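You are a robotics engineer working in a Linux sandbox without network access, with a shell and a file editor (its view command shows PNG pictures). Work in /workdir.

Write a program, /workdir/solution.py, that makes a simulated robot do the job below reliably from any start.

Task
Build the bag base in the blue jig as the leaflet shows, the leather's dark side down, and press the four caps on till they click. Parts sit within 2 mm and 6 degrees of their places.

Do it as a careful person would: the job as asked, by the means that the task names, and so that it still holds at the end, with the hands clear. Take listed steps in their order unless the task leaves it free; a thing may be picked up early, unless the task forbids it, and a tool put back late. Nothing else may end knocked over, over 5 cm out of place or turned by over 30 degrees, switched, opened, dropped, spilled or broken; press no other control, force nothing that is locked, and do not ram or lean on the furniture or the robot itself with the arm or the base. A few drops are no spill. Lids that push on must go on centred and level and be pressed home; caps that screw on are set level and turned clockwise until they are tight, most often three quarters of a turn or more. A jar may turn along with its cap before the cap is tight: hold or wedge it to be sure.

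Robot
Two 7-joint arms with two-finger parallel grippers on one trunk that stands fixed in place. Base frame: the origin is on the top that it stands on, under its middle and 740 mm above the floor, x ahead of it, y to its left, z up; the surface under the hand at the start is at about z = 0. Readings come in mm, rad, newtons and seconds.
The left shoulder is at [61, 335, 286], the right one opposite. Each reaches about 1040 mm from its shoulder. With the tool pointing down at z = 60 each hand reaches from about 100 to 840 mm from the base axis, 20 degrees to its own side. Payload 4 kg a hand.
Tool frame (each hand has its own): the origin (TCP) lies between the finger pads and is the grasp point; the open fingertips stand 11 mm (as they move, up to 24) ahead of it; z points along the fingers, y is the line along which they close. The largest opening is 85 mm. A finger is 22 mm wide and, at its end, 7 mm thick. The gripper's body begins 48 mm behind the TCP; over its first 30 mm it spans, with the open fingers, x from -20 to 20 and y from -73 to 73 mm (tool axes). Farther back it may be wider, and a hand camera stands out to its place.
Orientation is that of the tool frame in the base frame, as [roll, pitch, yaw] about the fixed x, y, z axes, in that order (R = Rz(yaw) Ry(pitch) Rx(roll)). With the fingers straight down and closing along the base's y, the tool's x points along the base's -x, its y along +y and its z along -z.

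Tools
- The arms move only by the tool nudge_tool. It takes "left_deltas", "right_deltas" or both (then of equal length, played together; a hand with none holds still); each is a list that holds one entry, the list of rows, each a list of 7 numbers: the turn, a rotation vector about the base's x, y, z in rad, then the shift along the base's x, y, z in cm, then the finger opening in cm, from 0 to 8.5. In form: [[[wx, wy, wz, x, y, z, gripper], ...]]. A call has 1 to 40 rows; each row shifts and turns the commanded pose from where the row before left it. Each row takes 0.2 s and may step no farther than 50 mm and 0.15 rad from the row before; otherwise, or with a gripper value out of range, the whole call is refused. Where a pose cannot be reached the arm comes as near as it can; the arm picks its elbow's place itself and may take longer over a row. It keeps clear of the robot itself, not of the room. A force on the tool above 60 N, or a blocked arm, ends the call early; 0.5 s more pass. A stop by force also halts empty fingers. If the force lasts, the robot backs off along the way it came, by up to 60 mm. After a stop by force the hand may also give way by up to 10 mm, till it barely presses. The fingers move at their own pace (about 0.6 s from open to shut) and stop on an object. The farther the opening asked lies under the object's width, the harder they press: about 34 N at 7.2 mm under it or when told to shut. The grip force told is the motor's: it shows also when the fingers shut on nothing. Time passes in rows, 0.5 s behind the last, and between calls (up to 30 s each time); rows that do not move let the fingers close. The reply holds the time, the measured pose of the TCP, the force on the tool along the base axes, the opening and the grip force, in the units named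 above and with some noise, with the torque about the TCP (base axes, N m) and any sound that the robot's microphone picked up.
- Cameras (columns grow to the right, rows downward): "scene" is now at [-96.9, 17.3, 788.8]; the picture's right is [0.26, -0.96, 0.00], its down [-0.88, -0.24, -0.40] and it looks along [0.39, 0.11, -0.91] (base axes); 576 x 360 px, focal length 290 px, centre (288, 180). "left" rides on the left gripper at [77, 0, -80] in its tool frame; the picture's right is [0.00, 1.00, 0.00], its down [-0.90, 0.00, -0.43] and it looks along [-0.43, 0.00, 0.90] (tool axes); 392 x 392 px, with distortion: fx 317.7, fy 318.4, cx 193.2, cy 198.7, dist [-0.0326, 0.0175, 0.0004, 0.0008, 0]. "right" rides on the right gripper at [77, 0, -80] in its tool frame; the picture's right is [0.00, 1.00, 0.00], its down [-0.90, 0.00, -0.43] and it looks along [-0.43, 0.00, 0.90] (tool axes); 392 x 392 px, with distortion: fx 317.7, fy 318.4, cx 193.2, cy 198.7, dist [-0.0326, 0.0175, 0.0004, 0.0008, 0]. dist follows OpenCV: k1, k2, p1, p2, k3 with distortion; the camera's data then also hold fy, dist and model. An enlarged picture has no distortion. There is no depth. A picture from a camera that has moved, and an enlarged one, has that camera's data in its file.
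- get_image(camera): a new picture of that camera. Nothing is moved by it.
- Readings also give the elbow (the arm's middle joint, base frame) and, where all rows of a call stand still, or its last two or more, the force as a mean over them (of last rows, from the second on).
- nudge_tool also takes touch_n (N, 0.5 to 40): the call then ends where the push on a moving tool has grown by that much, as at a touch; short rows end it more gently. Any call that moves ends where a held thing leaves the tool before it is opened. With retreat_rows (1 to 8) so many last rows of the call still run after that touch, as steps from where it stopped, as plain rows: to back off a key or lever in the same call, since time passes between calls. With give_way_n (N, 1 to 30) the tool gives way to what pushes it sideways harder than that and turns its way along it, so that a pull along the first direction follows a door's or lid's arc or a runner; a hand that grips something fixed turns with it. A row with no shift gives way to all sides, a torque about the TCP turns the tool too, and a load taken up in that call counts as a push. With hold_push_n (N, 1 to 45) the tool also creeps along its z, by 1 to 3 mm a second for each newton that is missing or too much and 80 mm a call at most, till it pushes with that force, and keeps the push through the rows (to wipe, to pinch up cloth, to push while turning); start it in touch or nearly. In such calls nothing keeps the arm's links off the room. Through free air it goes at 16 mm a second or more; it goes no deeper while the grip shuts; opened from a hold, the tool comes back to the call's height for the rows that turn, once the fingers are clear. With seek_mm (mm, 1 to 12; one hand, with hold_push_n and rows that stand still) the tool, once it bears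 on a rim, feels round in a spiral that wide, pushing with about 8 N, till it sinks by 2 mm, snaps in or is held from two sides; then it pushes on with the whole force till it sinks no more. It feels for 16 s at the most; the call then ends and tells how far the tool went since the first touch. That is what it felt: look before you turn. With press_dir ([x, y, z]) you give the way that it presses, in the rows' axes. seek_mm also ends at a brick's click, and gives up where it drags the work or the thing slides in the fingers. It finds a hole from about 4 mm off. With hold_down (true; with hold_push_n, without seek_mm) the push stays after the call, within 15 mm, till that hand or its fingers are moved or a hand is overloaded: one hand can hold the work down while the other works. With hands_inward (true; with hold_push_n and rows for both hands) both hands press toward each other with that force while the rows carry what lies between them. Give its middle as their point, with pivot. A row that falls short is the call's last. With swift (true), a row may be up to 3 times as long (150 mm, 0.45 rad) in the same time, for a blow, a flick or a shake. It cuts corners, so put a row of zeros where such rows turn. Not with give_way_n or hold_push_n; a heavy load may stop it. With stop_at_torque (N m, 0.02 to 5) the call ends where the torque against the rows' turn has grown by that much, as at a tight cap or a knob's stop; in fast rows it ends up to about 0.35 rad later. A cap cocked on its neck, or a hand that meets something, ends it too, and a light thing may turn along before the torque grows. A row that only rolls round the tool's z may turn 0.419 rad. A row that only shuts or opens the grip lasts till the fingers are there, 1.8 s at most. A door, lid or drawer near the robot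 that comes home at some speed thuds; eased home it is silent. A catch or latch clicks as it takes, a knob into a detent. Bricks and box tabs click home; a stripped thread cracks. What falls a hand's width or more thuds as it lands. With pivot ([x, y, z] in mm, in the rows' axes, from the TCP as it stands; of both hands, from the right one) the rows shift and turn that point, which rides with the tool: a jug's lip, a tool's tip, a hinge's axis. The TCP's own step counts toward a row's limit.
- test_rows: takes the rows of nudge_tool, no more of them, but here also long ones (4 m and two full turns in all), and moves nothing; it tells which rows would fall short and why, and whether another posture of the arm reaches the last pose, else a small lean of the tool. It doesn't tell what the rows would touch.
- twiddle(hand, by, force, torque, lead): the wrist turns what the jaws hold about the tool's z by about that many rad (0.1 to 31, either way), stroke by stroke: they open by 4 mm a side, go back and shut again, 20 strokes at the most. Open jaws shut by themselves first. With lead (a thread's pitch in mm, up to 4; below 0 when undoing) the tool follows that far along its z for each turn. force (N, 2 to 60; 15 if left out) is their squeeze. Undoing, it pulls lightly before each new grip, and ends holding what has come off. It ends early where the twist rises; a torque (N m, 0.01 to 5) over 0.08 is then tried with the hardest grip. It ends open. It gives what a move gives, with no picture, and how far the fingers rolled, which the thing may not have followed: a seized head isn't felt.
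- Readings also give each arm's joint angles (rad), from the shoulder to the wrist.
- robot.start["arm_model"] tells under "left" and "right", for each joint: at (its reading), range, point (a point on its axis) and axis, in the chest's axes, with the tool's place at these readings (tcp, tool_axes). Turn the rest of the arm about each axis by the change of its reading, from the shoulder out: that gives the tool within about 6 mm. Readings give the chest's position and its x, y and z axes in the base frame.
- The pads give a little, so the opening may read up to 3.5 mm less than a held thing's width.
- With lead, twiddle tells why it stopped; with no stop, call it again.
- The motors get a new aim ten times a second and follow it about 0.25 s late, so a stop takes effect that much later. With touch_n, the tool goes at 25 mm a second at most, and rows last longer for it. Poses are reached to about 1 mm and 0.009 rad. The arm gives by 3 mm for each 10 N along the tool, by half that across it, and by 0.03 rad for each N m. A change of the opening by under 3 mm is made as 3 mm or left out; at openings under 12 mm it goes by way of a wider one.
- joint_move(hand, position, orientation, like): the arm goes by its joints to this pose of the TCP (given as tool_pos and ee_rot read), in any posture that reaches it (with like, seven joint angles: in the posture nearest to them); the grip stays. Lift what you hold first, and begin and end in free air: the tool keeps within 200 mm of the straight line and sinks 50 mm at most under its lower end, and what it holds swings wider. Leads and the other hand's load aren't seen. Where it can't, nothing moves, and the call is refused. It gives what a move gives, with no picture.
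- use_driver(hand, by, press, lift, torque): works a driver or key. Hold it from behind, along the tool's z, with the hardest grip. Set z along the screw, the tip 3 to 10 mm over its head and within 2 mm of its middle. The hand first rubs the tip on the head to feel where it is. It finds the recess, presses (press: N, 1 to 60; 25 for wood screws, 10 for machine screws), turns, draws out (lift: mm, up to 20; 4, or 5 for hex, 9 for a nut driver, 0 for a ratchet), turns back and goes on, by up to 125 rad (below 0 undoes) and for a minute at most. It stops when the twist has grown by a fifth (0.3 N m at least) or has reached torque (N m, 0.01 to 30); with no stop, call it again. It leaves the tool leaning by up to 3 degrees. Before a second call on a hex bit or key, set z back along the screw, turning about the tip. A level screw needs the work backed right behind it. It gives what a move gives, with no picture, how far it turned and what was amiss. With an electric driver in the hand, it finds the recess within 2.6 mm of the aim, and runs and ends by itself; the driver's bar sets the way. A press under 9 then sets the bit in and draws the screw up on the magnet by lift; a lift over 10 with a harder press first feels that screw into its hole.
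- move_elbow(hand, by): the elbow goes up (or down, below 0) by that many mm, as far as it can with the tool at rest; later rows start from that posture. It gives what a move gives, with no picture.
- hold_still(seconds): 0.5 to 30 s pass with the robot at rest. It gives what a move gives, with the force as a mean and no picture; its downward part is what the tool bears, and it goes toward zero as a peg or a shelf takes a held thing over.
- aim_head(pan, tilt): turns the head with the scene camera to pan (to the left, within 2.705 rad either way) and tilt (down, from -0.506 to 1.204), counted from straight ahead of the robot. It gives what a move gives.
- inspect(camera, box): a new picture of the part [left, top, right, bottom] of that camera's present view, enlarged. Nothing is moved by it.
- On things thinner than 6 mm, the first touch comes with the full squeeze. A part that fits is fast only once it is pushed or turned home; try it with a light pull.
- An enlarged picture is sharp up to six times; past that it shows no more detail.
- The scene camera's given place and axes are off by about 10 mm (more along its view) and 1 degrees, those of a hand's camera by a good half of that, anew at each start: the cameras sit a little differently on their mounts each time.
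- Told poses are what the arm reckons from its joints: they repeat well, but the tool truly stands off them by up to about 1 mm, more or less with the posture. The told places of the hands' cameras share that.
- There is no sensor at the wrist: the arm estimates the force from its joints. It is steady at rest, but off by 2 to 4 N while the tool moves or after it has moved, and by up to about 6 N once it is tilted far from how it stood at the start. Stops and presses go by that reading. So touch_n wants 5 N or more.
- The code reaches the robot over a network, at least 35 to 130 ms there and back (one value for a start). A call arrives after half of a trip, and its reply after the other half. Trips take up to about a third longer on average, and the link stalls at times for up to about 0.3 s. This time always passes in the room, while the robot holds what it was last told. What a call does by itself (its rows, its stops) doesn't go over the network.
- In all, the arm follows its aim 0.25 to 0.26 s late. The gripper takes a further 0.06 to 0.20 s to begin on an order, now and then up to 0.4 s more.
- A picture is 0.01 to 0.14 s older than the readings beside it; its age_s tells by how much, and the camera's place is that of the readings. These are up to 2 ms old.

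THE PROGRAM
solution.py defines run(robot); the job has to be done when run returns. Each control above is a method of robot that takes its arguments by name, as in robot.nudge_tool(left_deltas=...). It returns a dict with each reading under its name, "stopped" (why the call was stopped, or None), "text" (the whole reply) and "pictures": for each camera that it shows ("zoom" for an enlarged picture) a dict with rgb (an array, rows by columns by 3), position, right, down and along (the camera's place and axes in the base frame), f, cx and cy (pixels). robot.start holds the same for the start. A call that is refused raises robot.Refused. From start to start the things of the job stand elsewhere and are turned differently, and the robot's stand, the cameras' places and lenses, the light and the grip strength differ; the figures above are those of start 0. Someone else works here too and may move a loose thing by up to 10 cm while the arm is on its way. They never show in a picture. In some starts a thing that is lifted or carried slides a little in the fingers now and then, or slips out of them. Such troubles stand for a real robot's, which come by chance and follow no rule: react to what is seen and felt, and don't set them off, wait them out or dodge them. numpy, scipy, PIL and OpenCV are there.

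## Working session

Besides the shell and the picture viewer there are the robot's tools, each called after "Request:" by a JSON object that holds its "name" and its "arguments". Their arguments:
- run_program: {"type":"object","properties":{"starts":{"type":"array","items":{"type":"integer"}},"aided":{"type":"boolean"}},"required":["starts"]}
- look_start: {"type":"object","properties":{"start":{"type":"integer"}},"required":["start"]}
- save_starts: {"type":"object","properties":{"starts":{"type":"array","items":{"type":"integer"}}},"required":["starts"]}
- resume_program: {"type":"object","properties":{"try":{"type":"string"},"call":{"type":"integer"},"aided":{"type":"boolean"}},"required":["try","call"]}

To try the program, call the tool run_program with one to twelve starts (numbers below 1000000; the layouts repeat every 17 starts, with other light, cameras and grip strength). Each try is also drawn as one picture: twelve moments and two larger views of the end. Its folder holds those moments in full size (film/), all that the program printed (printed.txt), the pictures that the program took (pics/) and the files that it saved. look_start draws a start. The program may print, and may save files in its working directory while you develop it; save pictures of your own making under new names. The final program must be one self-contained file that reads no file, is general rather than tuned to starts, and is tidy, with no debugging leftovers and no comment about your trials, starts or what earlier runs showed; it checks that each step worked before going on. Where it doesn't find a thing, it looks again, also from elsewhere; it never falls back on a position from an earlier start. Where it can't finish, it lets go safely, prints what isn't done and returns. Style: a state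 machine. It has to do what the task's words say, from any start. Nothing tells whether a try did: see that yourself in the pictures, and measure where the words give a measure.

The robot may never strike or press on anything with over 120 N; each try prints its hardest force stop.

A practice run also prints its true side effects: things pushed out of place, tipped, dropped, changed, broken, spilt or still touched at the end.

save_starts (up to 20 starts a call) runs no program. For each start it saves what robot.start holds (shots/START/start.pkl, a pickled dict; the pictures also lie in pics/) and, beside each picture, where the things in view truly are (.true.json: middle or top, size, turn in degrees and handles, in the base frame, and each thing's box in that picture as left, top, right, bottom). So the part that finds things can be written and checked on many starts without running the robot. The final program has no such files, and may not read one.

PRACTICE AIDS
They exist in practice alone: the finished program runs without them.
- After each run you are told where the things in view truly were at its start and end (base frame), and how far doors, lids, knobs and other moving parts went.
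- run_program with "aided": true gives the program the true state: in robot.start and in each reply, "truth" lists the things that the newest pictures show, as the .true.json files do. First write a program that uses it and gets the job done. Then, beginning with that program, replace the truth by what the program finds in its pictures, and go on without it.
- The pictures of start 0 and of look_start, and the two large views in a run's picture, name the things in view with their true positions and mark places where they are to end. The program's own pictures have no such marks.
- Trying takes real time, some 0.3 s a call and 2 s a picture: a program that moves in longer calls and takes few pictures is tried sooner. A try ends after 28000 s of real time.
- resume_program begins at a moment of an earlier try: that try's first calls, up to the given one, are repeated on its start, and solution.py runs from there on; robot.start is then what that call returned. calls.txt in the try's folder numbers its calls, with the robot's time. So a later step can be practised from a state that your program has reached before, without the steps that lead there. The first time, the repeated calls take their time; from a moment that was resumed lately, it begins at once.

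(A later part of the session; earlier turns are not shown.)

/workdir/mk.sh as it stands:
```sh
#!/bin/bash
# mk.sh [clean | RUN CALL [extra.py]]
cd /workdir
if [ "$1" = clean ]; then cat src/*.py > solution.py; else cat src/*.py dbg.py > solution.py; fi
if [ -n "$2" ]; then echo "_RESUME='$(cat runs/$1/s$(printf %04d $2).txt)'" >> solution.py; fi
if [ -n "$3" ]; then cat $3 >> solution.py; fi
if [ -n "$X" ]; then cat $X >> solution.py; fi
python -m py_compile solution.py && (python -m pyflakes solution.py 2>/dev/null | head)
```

Request:
{"name": "run_program", "arguments": {"starts": [115,116,117,118,119,120,121,122,123,124], "aided": true}}

```text
start 115: the program ran to its end; ended at 1626 s after 1303 calls; force stops 0; side effects: none; picture: runs/056_start115/film.png
truly, at the start (base frame, mm): brown leather panel middle [348.0, 323.0, 23.0], turned -90.0 degrees; grey stiffener panel middle [172.0, 323.0, 23.0], turned -90.0 degrees; red lining panel middle [260.0, 323.0, 23.0], turned -90.0 degrees; brass bag foot middle [394.0, -233.0, 12.0], turned -123.0 degrees; silver rivet cap middle [290.0, -137.0, 19.0], turned -90.0 degrees; bag base board middle [260.0, 53.0, 11.0], turned -90.0 degrees; blue base jig middle [220.0, 53.0, 19.0], turned -90.0 degrees; thread spool middle [635.0, -307.0, 32.0], turned -90.0 degrees; thread spool middle [650.0, -387.0, 32.0], turned -90.0 degrees; thread spool middle [640.0, -467.0, 32.0], turned -90.0 degrees; bag base leaflet middle [521.0, 367.0, 133.0], turned -93.0 degrees
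truly, at the end (base frame, mm): brown leather panel middle [219.0, 53.0, 34.0], turned -90.0 degrees; grey stiffener panel middle [219.0, 53.0, 37.0], turned -90.0 degrees; red lining panel middle [220.0, 53.0, 40.0], turned -90.0 degrees; silver rivet cap middle [235.0, -22.0, 47.0], turned -86.0 degrees; silver rivet cap middle [205.0, -21.0, 48.0], turned -105.0 degrees; silver rivet cap middle [235.0, 128.0, 47.0], turned 23.0 degrees; silver rivet cap middle [205.0, 128.0, 47.0], turned -67.0 degrees; bag base leaflet middle [521.0, 367.0, 133.0], turned -93.0 degrees
Setback: forced drop
Setback: forced drop
Setback: the left arm was stopped: stopped in row 1 (left hand): the held thing left the tool; the commanded pose is now the measured one
Setback: forced drop
Setback: the left arm was stopped: stopped in row 13 (left hand): the held thing left the tool; the commanded pose is now the measured one
Setback: forced drop
Setback: forced drop
Setback: forced drop
Setback: forced drop
Setback: the right arm was stopped: stopped in row 4 (right hand): the held thing left the tool; the commanded pose is now the measured one
Setback: the right arm was stopped: stopped in row 2 (right hand): the held thing left the tool; the commanded pose is now the measured one
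The bag base is built, and its four caps are pressed home.

start 116: the program ran to its end; ended at 1086 s after 890 calls; force stops 0; side effects: none; picture: runs/056_start116/film.png
truly, at the start (base frame, mm): brown leather panel middle [348.0, 323.0, 23.0], turned -90.0 degrees; grey stiffener panel middle [172.0, 323.0, 23.0], turned -90.0 degrees; red lining panel middle [260.0, 323.0, 23.0], turned -90.0 degrees; brass bag foot middle [361.0, -300.0, 21.0], turned -39.0 degrees; bag base leaflet middle [528.0, 330.0, 133.0], turned -85.0 degrees; bag base board middle [260.0, 53.0, 11.0], turned -90.0 degrees; blue base jig middle [220.0, 53.0, 19.0], turned -90.0 degrees; thread spool middle [635.0, -307.0, 32.0], turned -90.0 degrees; thread spool middle [650.0, -387.0, 32.0], turned -90.0 degrees
truly, at the end (base frame, mm): brown leather panel middle [220.0, 53.0, 34.0], turned -90.0 degrees; grey stiffener panel middle [220.0, 53.0, 37.0], turned -90.0 degrees; red lining panel middle [220.0, 54.0, 40.0], turned -90.0 degrees; silver rivet cap middle [235.0, 128.0, 47.0], turned -90.0 degrees; silver rivet cap middle [205.0, 128.0, 47.0], turned -94.0 degrees; silver rivet cap middle [205.0, -22.0, 47.0], turned -65.0 degrees; silver rivet cap middle [235.0, -22.0, 47.0], turned -66.0 degrees; bag base leaflet middle [528.0, 330.0, 133.0], turned -85.0 degrees
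Setback: forced drop
Setback: forced drop
Setback: the fingers missed the foot
Setback: forced drop
Setback: forced drop
Setback: forced drop
Setback: forced drop
Setback: forced drop
The bag base is built, and its four caps are pressed home.

start 117: the program ran to its end; ended at 1451 s after 1386 calls; force stops 0; side effects: none; picture: runs/056_start117/film.png
truly, at the start (base frame, mm): brown leather panel middle [348.0, 323.0, 23.0], turned -90.0 degrees; grey stiffener panel middle [172.0, 323.0, 23.0], turned -90.0 degrees; red lining panel middle [260.0, 323.0, 23.0], turned -90.0 degrees; brass bag foot middle [330.0, -183.0, 21.0], turned -108.0 degrees; silver rivet cap middle [290.0, -137.0, 19.0], turned -90.0 degrees; silver rivet cap middle [290.0, -187.0, 19.0], turned -90.0 degrees; silver rivet cap middle [290.0, -237.0, 19.0], turned -90.0 degrees; silver rivet cap middle [290.0, -287.0, 19.0], turned -90.0 degrees; bag base leaflet middle [534.0, 357.0, 133.0], turned -90.0 degrees; bag base board middle [260.0, 53.0, 11.0], turned -90.0 degrees; blue base jig middle [220.0, 53.0, 19.0], turned -90.0 degrees; thread spool middle [635.0, -307.0, 32.0], turned -90.0 degrees; thread spool middle [650.0, -387.0, 32.0], turned -90.0 degrees
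truly, at the end (base frame, mm): brown leather panel middle [220.0, 53.0, 34.0], turned -90.0 degrees; grey stiffener panel middle [220.0, 53.0, 37.0], turned -90.0 degrees; red lining panel middle [220.0, 53.0, 40.0], turned -90.0 degrees; silver rivet cap middle [206.0, -22.0, 47.0], turned 24.0 degrees; silver rivet cap middle [235.0, -22.0, 47.0], turned -22.0 degrees; silver rivet cap middle [205.0, 128.0, 47.0], turned -66.0 degrees; silver rivet cap middle [235.0, 128.0, 47.0], turned -81.0 degrees; bag base leaflet middle [534.0, 357.0, 133.0], turned -90.0 degrees
Setback: forced drop
Setback: forced drop
Setback: forced drop
Setback: the left arm was stopped: stopped in row 4 (left hand): the held thing left the tool; the commanded pose is now the measured one
Setback: the left arm was stopped: stopped in row 4 (left hand): the held thing left the tool; the commanded pose is now the measured one
Setback: no way to reach it
Setback: the left arm was stopped: stopped in row 1 (left hand): the held thing left the tool; the commanded pose is now the measured one
Setback: the left arm was stopped: stopped in row 5 (left hand): the held thing left the tool; the commanded pose is now the measured one
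Setback: forced drop
Setback: forced drop
Setback: forced drop
Setback: no way to reach it
Setback: forced drop
The bag base is built, and its four caps are pressed home.

start 118: the program ran to its end; ended at 1020 s after 861 calls; force stops 0; side effects: none; picture: runs/056_start118/film.png
truly, at the start (base frame, mm): brown leather panel middle [348.0, 323.0, 23.0], turned -90.0 degrees; grey stiffener panel middle [172.0, 323.0, 23.0], turned -90.0 degrees; red lining panel middle [260.0, 323.0, 23.0], turned -90.0 degrees; brass bag foot middle [327.0, -288.0, 21.0], turned -117.0 degrees; bag base leaflet middle [553.0, 348.0, 133.0], turned -91.0 degrees; thread spool middle [635.0, -307.0, 32.0], turned -90.0 degrees; bag base board middle [260.0, 53.0, 11.0], turned -90.0 degrees; blue base jig middle [220.0, 53.0, 19.0], turned -90.0 degrees; thread spool middle [650.0, -387.0, 32.0], turned -90.0 degrees
truly, at the end (base frame, mm): brown leather panel middle [220.0, 53.0, 34.0], turned -90.0 degrees; grey stiffener panel middle [220.0, 52.0, 37.0], turned -90.0 degrees; red lining panel middle [220.0, 52.0, 40.0], turned -90.0 degrees; silver rivet cap middle [235.0, 128.0, 47.0], turned -90.0 degrees; silver rivet cap middle [235.0, -22.0, 47.0], turned -67.0 degrees; silver rivet cap middle [205.0, 128.0, 47.0], turned -63.0 degrees; silver rivet cap middle [205.0, -22.0, 47.0], turned -75.0 degrees; bag base leaflet middle [553.0, 348.0, 133.0], turned -91.0 degrees
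Setback: the foot could not be measured
Setback: forced drop
Setback: forced drop
Setback: forced drop
Setback: forced drop
Setback: forced drop
Setback: forced drop
Setback: forced drop
The bag base is built, and its four caps are pressed home.

start 119: the program ran to its end; ended at 1151 s after 935 calls; force stops 0; side effects: none; picture: runs/056_start119/film.png
truly, at the start (base frame, mm): brown leather panel middle [348.0, 323.0, 23.0], turned -90.0 degrees; grey stiffener panel middle [172.0, 323.0, 23.0], turned -90.0 degrees; red lining panel middle [260.0, 323.0, 23.0], turned -90.0 degrees; brass bag foot middle [91.0, -68.0, 12.0], turned 127.0 degrees; thread spool middle [635.0, -307.0, 32.0], turned -90.0 degrees; thread spool middle [650.0, -387.0, 32.0], turned -90.0 degrees; bag base leaflet middle [524.0, 367.0, 133.0], turned -83.0 degrees; bag base board middle [260.0, 53.0, 11.0], turned -90.0 degrees; thread spool middle [640.0, -467.0, 32.0], turned -90.0 degrees; blue base jig middle [220.0, 53.0, 19.0], turned -90.0 degrees
truly, at the end (base frame, mm): brown leather panel middle [220.0, 54.0, 34.0], turned -89.0 degrees; grey stiffener panel middle [220.0, 54.0, 37.0], turned -89.0 degrees; red lining panel middle [220.0, 54.0, 40.0], turned -89.0 degrees; silver rivet cap middle [235.0, 129.0, 47.0], turned -90.0 degrees; silver rivet cap middle [205.0, 129.0, 47.0], turned -92.0 degrees; silver rivet cap middle [205.0, -22.0, 47.0], turned -65.0 degrees; silver rivet cap middle [236.0, -21.0, 47.0], turned -45.0 degrees; bag base leaflet middle [524.0, 367.0, 133.0], turned -83.0 degrees
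Setback: forced drop
Setback: the foot could not be measured
Setback: forced drop
Setback: forced drop
Setback: forced drop
Setback: forced drop
Setback: the cap is not where it was seen
Setback: forced drop
Setback: forced drop
The bag base is built, and its four caps are pressed home.

start 120: the program ran to its end; ended at 1133 s after 912 calls; force stops 0; side effects: none; picture: runs/056_start120/film.png
truly, at the start (base frame, mm): brown leather panel middle [348.0, 223.0, 23.0], turned -90.0 degrees; grey stiffener panel middle [172.0, 223.0, 23.0], turned -90.0 degrees; red lining panel middle [260.0, 223.0, 23.0], turned -90.0 degrees; thread spool middle [635.0, -407.0, 32.0], turned -90.0 degrees; thread spool middle [650.0, -487.0, 32.0], turned -90.0 degrees; thread spool middle [640.0, -567.0, 32.0], turned -90.0 degrees; bag base leaflet middle [526.0, 239.0, 133.0], turned -93.0 degrees; bag base board middle [260.0, -47.0, 11.0], turned -90.0 degrees
truly, at the end (base frame, mm): brown leather panel middle [220.0, -47.0, 34.0], turned -90.0 degrees; grey stiffener panel middle [219.0, -46.0, 37.0], turned -90.0 degrees; red lining panel middle [220.0, -46.0, 40.0], turned -90.0 degrees; silver rivet cap middle [205.0, -122.0, 47.0], turned -135.0 degrees; silver rivet cap middle [234.0, -122.0, 47.0], turned 66.0 degrees; silver rivet cap middle [204.0, 28.0, 47.0], turned -129.0 degrees; silver rivet cap middle [235.0, 28.0, 47.0], turned -179.0 degrees; bag base leaflet middle [526.0, 239.0, 133.0], turned -93.0 degrees
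Setback: forced drop
Setback: forced drop
Setback: forced drop
Setback: forced drop
Setback: forced drop
Setback: forced drop
Setback: forced drop
The bag base is built, and its four caps are pressed home.

start 121: the program ran to its end; ended at 1327 s after 1073 calls; force stops 0; side effects: none; picture: runs/056_start121/film.png
truly, at the start (base frame, mm): brown leather panel middle [348.0, 273.0, 23.0], turned -90.0 degrees; grey stiffener panel middle [172.0, 273.0, 23.0], turned -90.0 degrees; red lining panel middle [260.0, 273.0, 23.0], turned -90.0 degrees; brass bag foot middle [373.0, -256.0, 21.0], turned -48.0 degrees; silver rivet cap middle [290.0, -187.0, 19.0], turned -90.0 degrees; silver rivet cap middle [290.0, -237.0, 19.0], turned -90.0 degrees; silver rivet cap middle [290.0, -287.0, 19.0], turned -90.0 degrees; silver rivet cap middle [290.0, -337.0, 19.0], turned -90.0 degrees; bag base leaflet middle [572.0, 265.0, 133.0], turned -91.0 degrees; thread spool middle [635.0, -357.0, 32.0], turned -90.0 degrees; bag base board middle [260.0, 3.0, 11.0], turned -90.0 degrees; blue base jig middle [220.0, 3.0, 19.0], turned -90.0 degrees; thread spool middle [650.0, -437.0, 32.0], turned -90.0 degrees
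truly, at the end (base frame, mm): brown leather panel middle [220.0, 4.0, 34.0], turned -90.0 degrees; grey stiffener panel middle [221.0, 4.0, 37.0], turned -90.0 degrees; red lining panel middle [220.0, 4.0, 40.0], turned -90.0 degrees; silver rivet cap middle [235.0, -71.0, 48.0], turned -68.0 degrees; silver rivet cap middle [206.0, -72.0, 48.0], turned -67.0 degrees; silver rivet cap middle [205.0, 79.0, 47.0], turned -157.0 degrees; silver rivet cap middle [235.0, 79.0, 47.0], turned -129.0 degrees; bag base leaflet middle [572.0, 265.0, 133.0], turned -91.0 degrees
Setback: forced drop
Setback: forced drop
Setback: forced drop
Setback: forced drop
Setback: forced drop
Setback: forced drop
Setback: forced drop
Setback: the fingers missed the cap
The bag base is built, and its four caps are pressed home.

start 122: the program ran to its end; ended at 1114 s after 916 calls; force stops 0; side effects: none; picture: runs/056_start122/film.png
truly, at the start (base frame, mm): brown leather panel middle [348.0, 323.0, 23.0], turned -90.0 degrees; grey stiffener panel middle [172.0, 323.0, 23.0], turned -90.0 degrees; red lining panel middle [260.0, 323.0, 23.0], turned -90.0 degrees; brass bag foot middle [410.0, -148.0, 7.0], turned 84.0 degrees; thread spool middle [635.0, -307.0, 32.0], turned -90.0 degrees; thread spool middle [650.0, -387.0, 32.0], turned -90.0 degrees; bag base leaflet middle [553.0, 330.0, 133.0], turned -94.0 degrees; thread spool middle [640.0, -467.0, 32.0], turned -90.0 degrees; bag base board middle [260.0, 53.0, 11.0], turned -90.0 degrees; blue base jig middle [220.0, 53.0, 19.0], turned -90.0 degrees
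truly, at the end (base frame, mm): brown leather panel middle [220.0, 54.0, 34.0], turned -90.0 degrees; grey stiffener panel middle [220.0, 53.0, 37.0], turned -90.0 degrees; red lining panel middle [220.0, 53.0, 40.0], turned -90.0 degrees; silver rivet cap middle [205.0, -22.0, 47.0], turned -90.0 degrees; silver rivet cap middle [205.0, 128.0, 47.0], turned -87.0 degrees; silver rivet cap middle [235.0, 128.0, 47.0], turned -65.0 degrees; silver rivet cap middle [235.0, -22.0, 47.0], turned -47.0 degrees; bag base leaflet middle [553.0, 330.0, 133.0], turned -94.0 degrees
Setback: forced drop
Setback: forced drop
Setback: forced drop
Setback: forced drop
Setback: forced drop
Setback: forced drop
Setback: forced drop
The bag base is built, and its four caps are pressed home.

start 123: the program ran to its end; ended at 1061 s after 922 calls; force stops 0; side effects: none; picture: runs/056_start123/film.png
truly, at the start (base frame, mm): brown leather panel middle [348.0, 323.0, 23.0], turned -90.0 degrees; grey stiffener panel middle [172.0, 323.0, 23.0], turned -90.0 degrees; red lining panel middle [260.0, 323.0, 23.0], turned -90.0 degrees; bag base leaflet middle [501.0, 340.0, 133.0], turned -90.0 degrees; thread spool middle [635.0, -307.0, 32.0], turned -90.0 degrees; thread spool middle [650.0, -387.0, 32.0], turned -90.0 degrees; bag base board middle [260.0, 53.0, 11.0], turned -90.0 degrees; blue base jig middle [220.0, 53.0, 19.0], turned -90.0 degrees; thread spool middle [640.0, -467.0, 32.0], turned -90.0 degrees
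truly, at the end (base frame, mm): brown leather panel middle [221.0, 54.0, 34.0], turned -90.0 degrees; grey stiffener panel middle [221.0, 54.0, 37.0], turned -90.0 degrees; red lining panel middle [221.0, 54.0, 40.0], turned -90.0 degrees; silver rivet cap middle [236.0, 128.0, 48.0], turned -88.0 degrees; silver rivet cap middle [235.0, -22.0, 48.0], turned -88.0 degrees; silver rivet cap middle [206.0, -21.0, 47.0], turned -67.0 degrees; silver rivet cap middle [206.0, 128.0, 48.0], turned -66.0 degrees; bag base leaflet middle [501.0, 340.0, 133.0], turned -90.0 degrees
Setback: forced drop
Setback: forced drop
Setback: forced drop
Setback: forced drop
Setback: forced drop
Setback: forced drop
Setback: forced drop
The bag base is built, and its four caps are pressed home.

start 124: the program ran to its end; ended at 1385 s after 1140 calls; force stops 0; side effects: none; picture: runs/056_start124/film.png
truly, at the start (base frame, mm): brown leather panel middle [348.0, 223.0, 23.0], turned -90.0 degrees; grey stiffener panel middle [172.0, 223.0, 23.0], turned -90.0 degrees; red lining panel middle [260.0, 223.0, 23.0], turned -90.0 degrees; thread spool middle [635.0, -407.0, 32.0], turned -90.0 degrees; bag base leaflet middle [530.0, 247.0, 133.0], turned -94.0 degrees; thread spool middle [650.0, -487.0, 32.0], turned -90.0 degrees; thread spool middle [640.0, -567.0, 32.0], turned -90.0 degrees; bag base board middle [260.0, -47.0, 11.0], turned -90.0 degrees; blue base jig middle [220.0, -47.0, 19.0], turned -90.0 degrees
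truly, at the end (base frame, mm): brown leather panel middle [219.0, -47.0, 34.0], turned -90.0 degrees; grey stiffener panel middle [219.0, -47.0, 37.0], turned -90.0 degrees; red lining panel middle [219.0, -47.0, 40.0], turned -90.0 degrees; silver rivet cap middle [204.0, 28.0, 47.0], turned -67.0 degrees; silver rivet cap middle [205.0, -122.0, 47.0], turned -112.0 degrees; silver rivet cap middle [235.0, -122.0, 47.0], turned 158.0 degrees; silver rivet cap middle [235.0, 28.0, 47.0], turned 50.0 degrees; bag base leaflet middle [530.0, 247.0, 133.0], turned -94.0 degrees
Setback: the foot could not be measured
Setback: forced drop
Setback: forced drop
Setback: the left arm was stopped: stopped in row 4 (left hand): the held thing left the tool; the commanded pose is now the measured one
Setback: forced drop
Setback: the left arm was stopped: stopped in row 1 (left hand): the held thing left the tool; the commanded pose is now the measured one
Setback: forced drop
Setback: forced drop
Setback: the right arm was stopped: stopped in row 5 (right hand): the held thing left the tool; the commanded pose is now the measured one
Setback: forced drop
Setback: forced drop
The bag base is built, and its four caps are pressed home.
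```

```bash
cd /workdir && tail -3 h_panel.py && X=h_panel.py ./mk.sh
```

```text
    if self.wanted=='cap': print('PANELS DONE'); return None
    return _seek(self)
_s2.__name__='seek'; Builder.seek=_s2
```

Request:
{"name": "run_program", "arguments": {"starts": [125,126,127,128,129,130,131,132,133,134], "aided": true}}

```text
start 125: the program ran to its end; ended at 940 s after 828 calls; force stops 0; side effects: none; picture: runs/057_start125/film.png
truly, at the start (base frame, mm): brown leather panel middle [348.0, 323.0, 23.0], turned -90.0 degrees; grey stiffener panel middle [172.0, 323.0, 23.0], turned -90.0 degrees; red lining panel middle [260.0, 323.0, 23.0], turned -90.0 degrees; brass bag foot middle [383.0, -270.0, 21.0], turned 147.0 degrees; silver rivet cap middle [290.0, -137.0, 19.0], turned -90.0 degrees; silver rivet cap middle [290.0, -187.0, 19.0], turned -90.0 degrees; silver rivet cap middle [290.0, -237.0, 19.0], turned -90.0 degrees; silver rivet cap middle [290.0, -287.0, 19.0], turned -90.0 degrees; bag base board middle [260.0, 53.0, 11.0], turned -90.0 degrees; bag base leaflet middle [555.0, 417.0, 133.0], turned -97.0 degrees; blue base jig middle [220.0, 53.0, 19.0], turned -90.0 degrees; thread spool middle [635.0, -307.0, 32.0], turned -90.0 degrees; thread spool middle [650.0, -387.0, 32.0], turned -90.0 degrees
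truly, at the end (base frame, mm): brown leather panel middle [221.0, 54.0, 34.0], turned -90.0 degrees; grey stiffener panel middle [221.0, 53.0, 37.0], turned -90.0 degrees; red lining panel middle [221.0, 54.0, 40.0], turned -90.0 degrees; brass bag foot middle [236.0, -22.0, 35.0], turned 18.0 degrees; brass bag foot middle [236.0, 128.0, 35.0], turned 120.0 degrees; brass bag foot middle [206.0, -22.0, 35.0], turned -70.0 degrees; brass bag foot middle [206.0, 128.0, 35.0], turned 117.0 degrees; blue base jig middle [220.0, 53.0, 19.0], turned -90.0 degrees; bag base board middle [260.0, 53.0, 11.0], turned -90.0 degrees; bag base leaflet middle [555.0, 417.0, 133.0], turned -97.0 degrees
Setback: forced drop
Setback: forced drop
Setback: forced drop
Setback: forced drop
Setback: forced drop
Setback: forced drop
PANELS DONE

start 126: the program ran to its end; ended at 1018 s after 835 calls; force stops 0; side effects: none; picture: runs/057_start126/film.png
truly, at the start (base frame, mm): brown leather panel middle [348.0, 323.0, 23.0], turned -90.0 degrees; grey stiffener panel middle [172.0, 323.0, 23.0], turned -90.0 degrees; red lining panel middle [260.0, 323.0, 23.0], turned -90.0 degrees; brass bag foot middle [375.0, -212.0, 21.0], turned -58.0 degrees; thread spool middle [635.0, -307.0, 32.0], turned -90.0 degrees; bag base leaflet middle [548.0, 383.0, 133.0], turned -99.0 degrees; bag base board middle [260.0, 53.0, 11.0], turned -90.0 degrees; thread spool middle [650.0, -387.0, 32.0], turned -90.0 degrees; blue base jig middle [220.0, 53.0, 19.0], turned -90.0 degrees; thread spool middle [640.0, -467.0, 32.0], turned -90.0 degrees
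truly, at the end (base frame, mm): brown leather panel middle [221.0, 53.0, 34.0], turned -89.0 degrees; grey stiffener panel middle [220.0, 53.0, 37.0], turned -89.0 degrees; red lining panel middle [221.0, 53.0, 40.0], turned -89.0 degrees; brass bag foot middle [206.0, -22.0, 35.0], turned -35.0 degrees; brass bag foot middle [235.0, 128.0, 35.0], turned 47.0 degrees; brass bag foot middle [236.0, -22.0, 35.0], turned -168.0 degrees; brass bag foot middle [205.0, 128.0, 35.0], turned -57.0 degrees; blue base jig middle [220.0, 53.0, 19.0], turned -90.0 degrees; bag base board middle [260.0, 53.0, 11.0], turned -90.0 degrees; bag base leaflet middle [548.0, 383.0, 133.0], turned -99.0 degrees
Setback: forced drop
Setback: forced drop
Setback: forced drop
Setback: forced drop
Setback: forced drop
Setback: forced drop
PANELS DONE

start 127: the program ran to its end; ended at 1035 s after 915 calls; force stops 0; side effects: none; picture: runs/057_start127/film.png
truly, at the start (base frame, mm): brown leather panel middle [348.0, 223.0, 23.0], turned -90.0 degrees; grey stiffener panel middle [172.0, 223.0, 23.0], turned -90.0 degrees; red lining panel middle [260.0, 223.0, 23.0], turned -90.0 degrees; thread spool middle [635.0, -407.0, 32.0], turned -90.0 degrees; thread spool middle [650.0, -487.0, 32.0], turned -90.0 degrees; thread spool middle [640.0, -567.0, 32.0], turned -90.0 degrees; bag base leaflet middle [503.0, 305.0, 133.0], turned -91.0 degrees
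truly, at the end (base frame, mm): brown leather panel middle [221.0, -47.0, 34.0], turned -90.0 degrees; grey stiffener panel middle [221.0, -47.0, 37.0], turned -90.0 degrees; red lining panel middle [220.0, -47.0, 40.0], turned -91.0 degrees; brass bag foot middle [205.0, -122.0, 35.0], turned 179.0 degrees; brass bag foot middle [236.0, 28.0, 35.0], turned -106.0 degrees; brass bag foot middle [235.0, -121.0, 35.0], turned -79.0 degrees; brass bag foot middle [206.0, 28.0, 35.0], turned -139.0 degrees; blue base jig middle [220.0, -47.0, 19.0], turned -90.0 degrees; bag base board middle [260.0, -47.0, 11.0], turned -90.0 degrees; bag base leaflet middle [503.0, 305.0, 133.0], turned -91.0 degrees
Setback: forced drop
Setback: forced drop
Setback: forced drop
Setback: forced drop
Setback: forced drop
Setback: forced drop
PANELS DONE

start 128: the program ran to its end; ended at 1027 s after 849 calls; force stops 0; side effects: none; picture: runs/057_start128/film.png
truly, at the start (base frame, mm): brown leather panel middle [348.0, 223.0, 23.0], turned -90.0 degrees; grey stiffener panel middle [172.0, 223.0, 23.0], turned -90.0 degrees; red lining panel middle [260.0, 223.0, 23.0], turned -90.0 degrees; brass bag foot middle [204.0, -377.0, 21.0], turned -49.0 degrees; thread spool middle [640.0, -567.0, 32.0], turned -90.0 degrees; thread spool middle [650.0, -487.0, 32.0], turned -90.0 degrees; thread spool middle [635.0, -407.0, 32.0], turned -90.0 degrees; bag base leaflet middle [552.0, 246.0, 133.0], turned -83.0 degrees; bag base board middle [260.0, -47.0, 11.0], turned -90.0 degrees; blue base jig middle [220.0, -47.0, 19.0], turned -90.0 degrees
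truly, at the end (base frame, mm): brown leather panel middle [220.0, -48.0, 34.0], turned -90.0 degrees; grey stiffener panel middle [221.0, -48.0, 37.0], turned -90.0 degrees; red lining panel middle [221.0, -48.0, 40.0], turned -90.0 degrees; brass bag foot middle [205.0, -123.0, 35.0], turned -139.0 degrees; brass bag foot middle [206.0, 27.0, 35.0], turned 101.0 degrees; brass bag foot middle [236.0, -123.0, 35.0], turned 32.0 degrees; brass bag foot middle [236.0, 28.0, 35.0], turned -162.0 degrees; blue base jig middle [220.0, -47.0, 19.0], turned -90.0 degrees; bag base board middle [260.0, -47.0, 11.0], turned -90.0 degrees; bag base leaflet middle [552.0, 246.0, 133.0], turned -83.0 degrees
Setback: the left arm was stopped: stopped in row 4 (left hand): the held thing left the tool; the commanded pose is now the measured one
Setback: forced drop
Setback: forced drop
Setback: forced drop
Setback: forced drop
Setback: forced drop
Setback: forced drop
PANELS DONE

start 129: the program ran to its end; ended at 975 s after 831 calls; force stops 0; side effects: none; picture: runs/057_start129/film.png
truly, at the start (base frame, mm): brown leather panel middle [348.0, 323.0, 23.0], turned -90.0 degrees; grey stiffener panel middle [172.0, 323.0, 23.0], turned -90.0 degrees; red lining panel middle [260.0, 323.0, 23.0], turned -90.0 degrees; thread spool middle [635.0, -307.0, 32.0], turned -90.0 degrees; bag base board middle [260.0, 53.0, 11.0], turned -90.0 degrees; bag base leaflet middle [535.0, 404.0, 133.0], turned -93.0 degrees; blue base jig middle [220.0, 53.0, 19.0], turned -90.0 degrees; thread spool middle [650.0, -387.0, 32.0], turned -90.0 degrees; thread spool middle [640.0, -467.0, 32.0], turned -90.0 degrees
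truly, at the end (base frame, mm): brown leather panel middle [221.0, 53.0, 34.0], turned -90.0 degrees; grey stiffener panel middle [221.0, 52.0, 37.0], turned -90.0 degrees; red lining panel middle [221.0, 52.0, 40.0], turned -90.0 degrees; brass bag foot middle [206.0, -22.0, 35.0], turned -107.0 degrees; brass bag foot middle [236.0, -22.0, 35.0], turned 18.0 degrees; brass bag foot middle [235.0, 128.0, 35.0], turned 125.0 degrees; brass bag foot middle [205.0, 128.0, 35.0], turned -139.0 degrees; blue base jig middle [220.0, 53.0, 19.0], turned -90.0 degrees; bag base board middle [260.0, 53.0, 11.0], turned -90.0 degrees; bag base leaflet middle [535.0, 404.0, 133.0], turned -93.0 degrees
Setback: forced drop
Setback: forced drop
Setback: forced drop
Setback: forced drop
Setback: forced drop
Setback: forced drop
PANELS DONE

start 130: the program ran to its end; ended at 923 s after 791 calls; force stops 0; side effects: none; picture: runs/057_start130/film.png
truly, at the start (base frame, mm): brown leather panel middle [348.0, 223.0, 23.0], turned -90.0 degrees; grey stiffener panel middle [172.0, 223.0, 23.0], turned -90.0 degrees; red lining panel middle [260.0, 223.0, 23.0], turned -90.0 degrees; brass bag foot middle [312.0, -133.0, 21.0], turned -40.0 degrees; silver rivet cap middle [290.0, -237.0, 19.0], turned -90.0 degrees; silver rivet cap middle [290.0, -287.0, 19.0], turned -90.0 degrees; silver rivet cap middle [290.0, -337.0, 19.0], turned -90.0 degrees; silver rivet cap middle [290.0, -387.0, 19.0], turned -90.0 degrees; bag base board middle [260.0, -47.0, 11.0], turned -90.0 degrees; bag base leaflet middle [547.0, 323.0, 133.0], turned -92.0 degrees; blue base jig middle [220.0, -47.0, 19.0], turned -90.0 degrees; thread spool middle [635.0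, -407.0, 32.0], turned -90.0 degrees
truly, at the end (base frame, mm): brown leather panel middle [221.0, -47.0, 34.0], turned -90.0 degrees; grey stiffener panel middle [221.0, -47.0, 37.0], turned -90.0 degrees; red lining panel middle [221.0, -47.0, 40.0], turned -90.0 degrees; brass bag foot middle [206.0, -122.0, 35.0], turned 75.0 degrees; brass bag foot middle [236.0, -122.0, 35.0], turned 61.0 degrees; brass bag foot middle [235.0, 28.0, 35.0], turned 79.0 degrees; brass bag foot middle [205.0, 28.0, 35.0], turned -40.0 degrees; silver rivet cap middle [290.0, -287.0, 19.0], turned -90.0 degrees; silver rivet cap middle [290.0, -337.0, 19.0], turned -90.0 degrees; silver rivet cap middle [290.0, -387.0, 19.0], turned -90.0 degrees; blue base jig middle [220.0, -47.0, 19.0], turned -90.0 degrees; bag base board middle [260.0, -47.0, 11.0], turned -90.0 degrees
Setback: the left arm was stopped: stopped in row 5 (left hand): the held thing left the tool; the commanded pose is now the measured one
Setback: forced drop
Setback: forced drop
Setback: forced drop
Setback: forced drop
Setback: forced drop
Setback: forced drop
PANELS DONE

start 131: the program ran to its end; ended at 945 s after 809 calls; force stops 0; side effects: none; picture: runs/057_start131/film.png
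truly, at the start (base frame, mm): brown leather panel middle [348.0, 273.0, 23.0], turned -90.0 degrees; grey stiffener panel middle [172.0, 273.0, 23.0], turned -90.0 degrees; red lining panel middle [260.0, 273.0, 23.0], turned -90.0 degrees; bag base board middle [260.0, 3.0, 11.0], turned -90.0 degrees; blue base jig middle [220.0, 3.0, 19.0], turned -90.0 degrees; thread spool middle [635.0, -357.0, 32.0], turned -90.0 degrees; thread spool middle [650.0, -437.0, 32.0], turned -90.0 degrees; bag base leaflet middle [576.0, 358.0, 133.0], turned -89.0 degrees; thread spool middle [640.0, -517.0, 32.0], turned -90.0 degrees
truly, at the end (base frame, mm): brown leather panel middle [219.0, 3.0, 34.0], turned -90.0 degrees; grey stiffener panel middle [219.0, 2.0, 37.0], turned -89.0 degrees; red lining panel middle [220.0, 3.0, 40.0], turned -89.0 degrees; brass bag foot middle [205.0, 78.0, 35.0], turned 152.0 degrees; brass bag foot middle [235.0, -72.0, 35.0], turned 79.0 degrees; brass bag foot middle [205.0, -72.0, 35.0], turned 158.0 degrees; brass bag foot middle [235.0, 78.0, 35.0], turned -96.0 degrees; blue base jig middle [220.0, 3.0, 19.0], turned -90.0 degrees; bag base board middle [260.0, 3.0, 11.0], turned -90.0 degrees; bag base leaflet middle [576.0, 358.0, 133.0], turned -89.0 degrees
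Setback: forced drop
Setback: forced drop
Setback: forced drop
Setback: forced drop
Setback: forced drop
Setback: forced drop
PANELS DONE

start 132: the program ran to its end; ended at 974 s after 835 calls; force stops 0; side effects: none; picture: runs/057_start132/film.png
truly, at the start (base frame, mm): brown leather panel middle [348.0, 323.0, 23.0], turned -90.0 degrees; grey stiffener panel middle [172.0, 323.0, 23.0], turned -90.0 degrees; red lining panel middle [260.0, 323.0, 23.0], turned -90.0 degrees; brass bag foot middle [394.0, -233.0, 12.0], turned -123.0 degrees; bag base leaflet middle [521.0, 367.0, 133.0], turned -93.0 degrees; thread spool middle [635.0, -307.0, 32.0], turned -90.0 degrees; thread spool middle [650.0, -387.0, 32.0], turned -90.0 degrees; bag base board middle [260.0, 53.0, 11.0], turned -90.0 degrees; blue base jig middle [220.0, 53.0, 19.0], turned -90.0 degrees; thread spool middle [640.0, -467.0, 32.0], turned -90.0 degrees
truly, at the end (base frame, mm): brown leather panel middle [221.0, 52.0, 34.0], turned -90.0 degrees; grey stiffener panel middle [221.0, 52.0, 37.0], turned -90.0 degrees; red lining panel middle [219.0, 53.0, 40.0], turned -90.0 degrees; brass bag foot middle [205.0, -22.0, 35.0], turned -116.0 degrees; brass bag foot middle [205.0, 128.0, 35.0], turned -88.0 degrees; brass bag foot middle [235.0, 127.0, 35.0], turned -169.0 degrees; brass bag foot middle [236.0, -23.0, 35.0], turned -123.0 degrees; blue base jig middle [220.0, 53.0, 19.0], turned -90.0 degrees; bag base board middle [260.0, 53.0, 11.0], turned -90.0 degrees; bag base leaflet middle [521.0, 367.0, 133.0], turned -93.0 degrees
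Setback: forced drop
Setback: forced drop
Setback: forced drop
Setback: forced drop
Setback: forced drop
Setback: forced drop
Setback: the panel is not in the hand as it was taken
PANELS DONE

start 133: the program ran to its end; ended at 1017 s after 824 calls; force stops 0; side effects: none; picture: runs/057_start133/film.png
truly, at the start (base frame, mm): brown leather panel middle [348.0, 323.0, 23.0], turned -90.0 degrees; grey stiffener panel middle [172.0, 323.0, 23.0], turned -90.0 degrees; red lining panel middle [260.0, 323.0, 23.0], turned -90.0 degrees; brass bag foot middle [361.0, -300.0, 21.0], turned -39.0 degrees; bag base leaflet middle [528.0, 330.0, 133.0], turned -84.0 degrees; thread spool middle [635.0, -307.0, 32.0], turned -90.0 degrees; bag base board middle [260.0, 53.0, 11.0], turned -90.0 degrees; blue base jig middle [220.0, 53.0, 19.0], turned -90.0 degrees; thread spool middle [650.0, -387.0, 32.0], turned -90.0 degrees
truly, at the end (base frame, mm): brown leather panel middle [221.0, 52.0, 34.0], turned -90.0 degrees; grey stiffener panel middle [221.0, 52.0, 37.0], turned -90.0 degrees; red lining panel middle [221.0, 52.0, 40.0], turned -90.0 degrees; brass bag foot middle [235.0, -22.0, 35.0], turned 70.0 degrees; brass bag foot middle [205.0, -22.0, 35.0], turned -128.0 degrees; brass bag foot middle [235.0, 128.0, 35.0], turned 178.0 degrees; brass bag foot middle [205.0, 128.0, 35.0], turned -71.0 degrees; blue base jig middle [220.0, 53.0, 19.0], turned -90.0 degrees; bag base board middle [260.0, 53.0, 11.0], turned -90.0 degrees; bag base leaflet middle [528.0, 330.0, 133.0], turned -84.0 degrees
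Setback: forced drop
Setback: forced drop
Setback: forced drop
Setback: forced drop
Setback: forced drop
Setback: forced drop
PANELS DONE

start 134: the program ran to its end; ended at 1063 s after 876 calls; force stops 0; side effects: none; picture: runs/057_start134/film.png
truly, at the start (base frame, mm): brown leather panel middle [348.0, 323.0, 23.0], turned -90.0 degrees; grey stiffener panel middle [172.0, 323.0, 23.0], turned -90.0 degrees; red lining panel middle [260.0, 323.0, 23.0], turned -90.0 degrees; brass bag foot middle [330.0, -183.0, 21.0], turned -108.0 degrees; silver rivet cap middle [290.0, -137.0, 19.0], turned -90.0 degrees; bag base board middle [260.0, 53.0, 11.0], turned -90.0 degrees; blue base jig middle [220.0, 53.0, 19.0], turned -90.0 degrees; thread spool middle [635.0, -307.0, 32.0], turned -90.0 degrees; bag base leaflet middle [534.0, 358.0, 133.0], turned -90.0 degrees; thread spool middle [650.0, -387.0, 32.0], turned -90.0 degrees
truly, at the end (base frame, mm): brown leather panel middle [221.0, 52.0, 34.0], turned -90.0 degrees; grey stiffener panel middle [221.0, 53.0, 37.0], turned -90.0 degrees; red lining panel middle [221.0, 53.0, 40.0], turned -90.0 degrees; brass bag foot middle [206.0, -22.0, 35.0], turned -156.0 degrees; brass bag foot middle [236.0, -22.0, 35.0], turned -157.0 degrees; brass bag foot middle [235.0, 128.0, 35.0], turned -67.0 degrees; brass bag foot middle [205.0, 127.0, 35.0], turned -108.0 degrees; silver rivet cap middle [290.0, -137.0, 19.0], turned -90.0 degrees; silver rivet cap middle [290.0, -287.0, 19.0], turned -90.0 degrees; blue base jig middle [220.0, 53.0, 19.0], turned -90.0 degrees; bag base board middle [260.0, 53.0, 11.0], turned -90.0 degrees; bag base leaflet middle [534.0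, 358.0, 133.0], turned -90.0 degrees
Setback: forced drop
Setback: forced drop
Setback: forced drop
Setback: forced drop
Setback: forced drop
Setback: forced drop
PANELS DONE
```

```bash
cd /workdir && ./mk.sh clean; awk 'length>120{print FNR": "length}' solution.py; grep -n -iE "start [0-9]|trial|debug|open\(|truth|pickle|forced" solution.py; python - <<'EOF'
import ast,re
src=open('/workdir/solution.py').read(); t=ast.parse(src)
names=[n.name for n in ast.walk(t) if isinstance(n,(ast.FunctionDef,ast.ClassDef))]+[x.id for n in t.body if isinstance(n,ast.Assign) for tg in n.targets for x in ast.walk(tg) if isinstance(x,ast.Name)]
print('unused:',[n for n in names if len(re.findall(r'\b'+n+r'\b',src))<2 and not n.startswith('__')])
EOF
cp solution.py sol_v2.py; md5sum solution.py
```

```text
unused: []
ffa69da3b41676601344f5459b2c2631  solution.py
```

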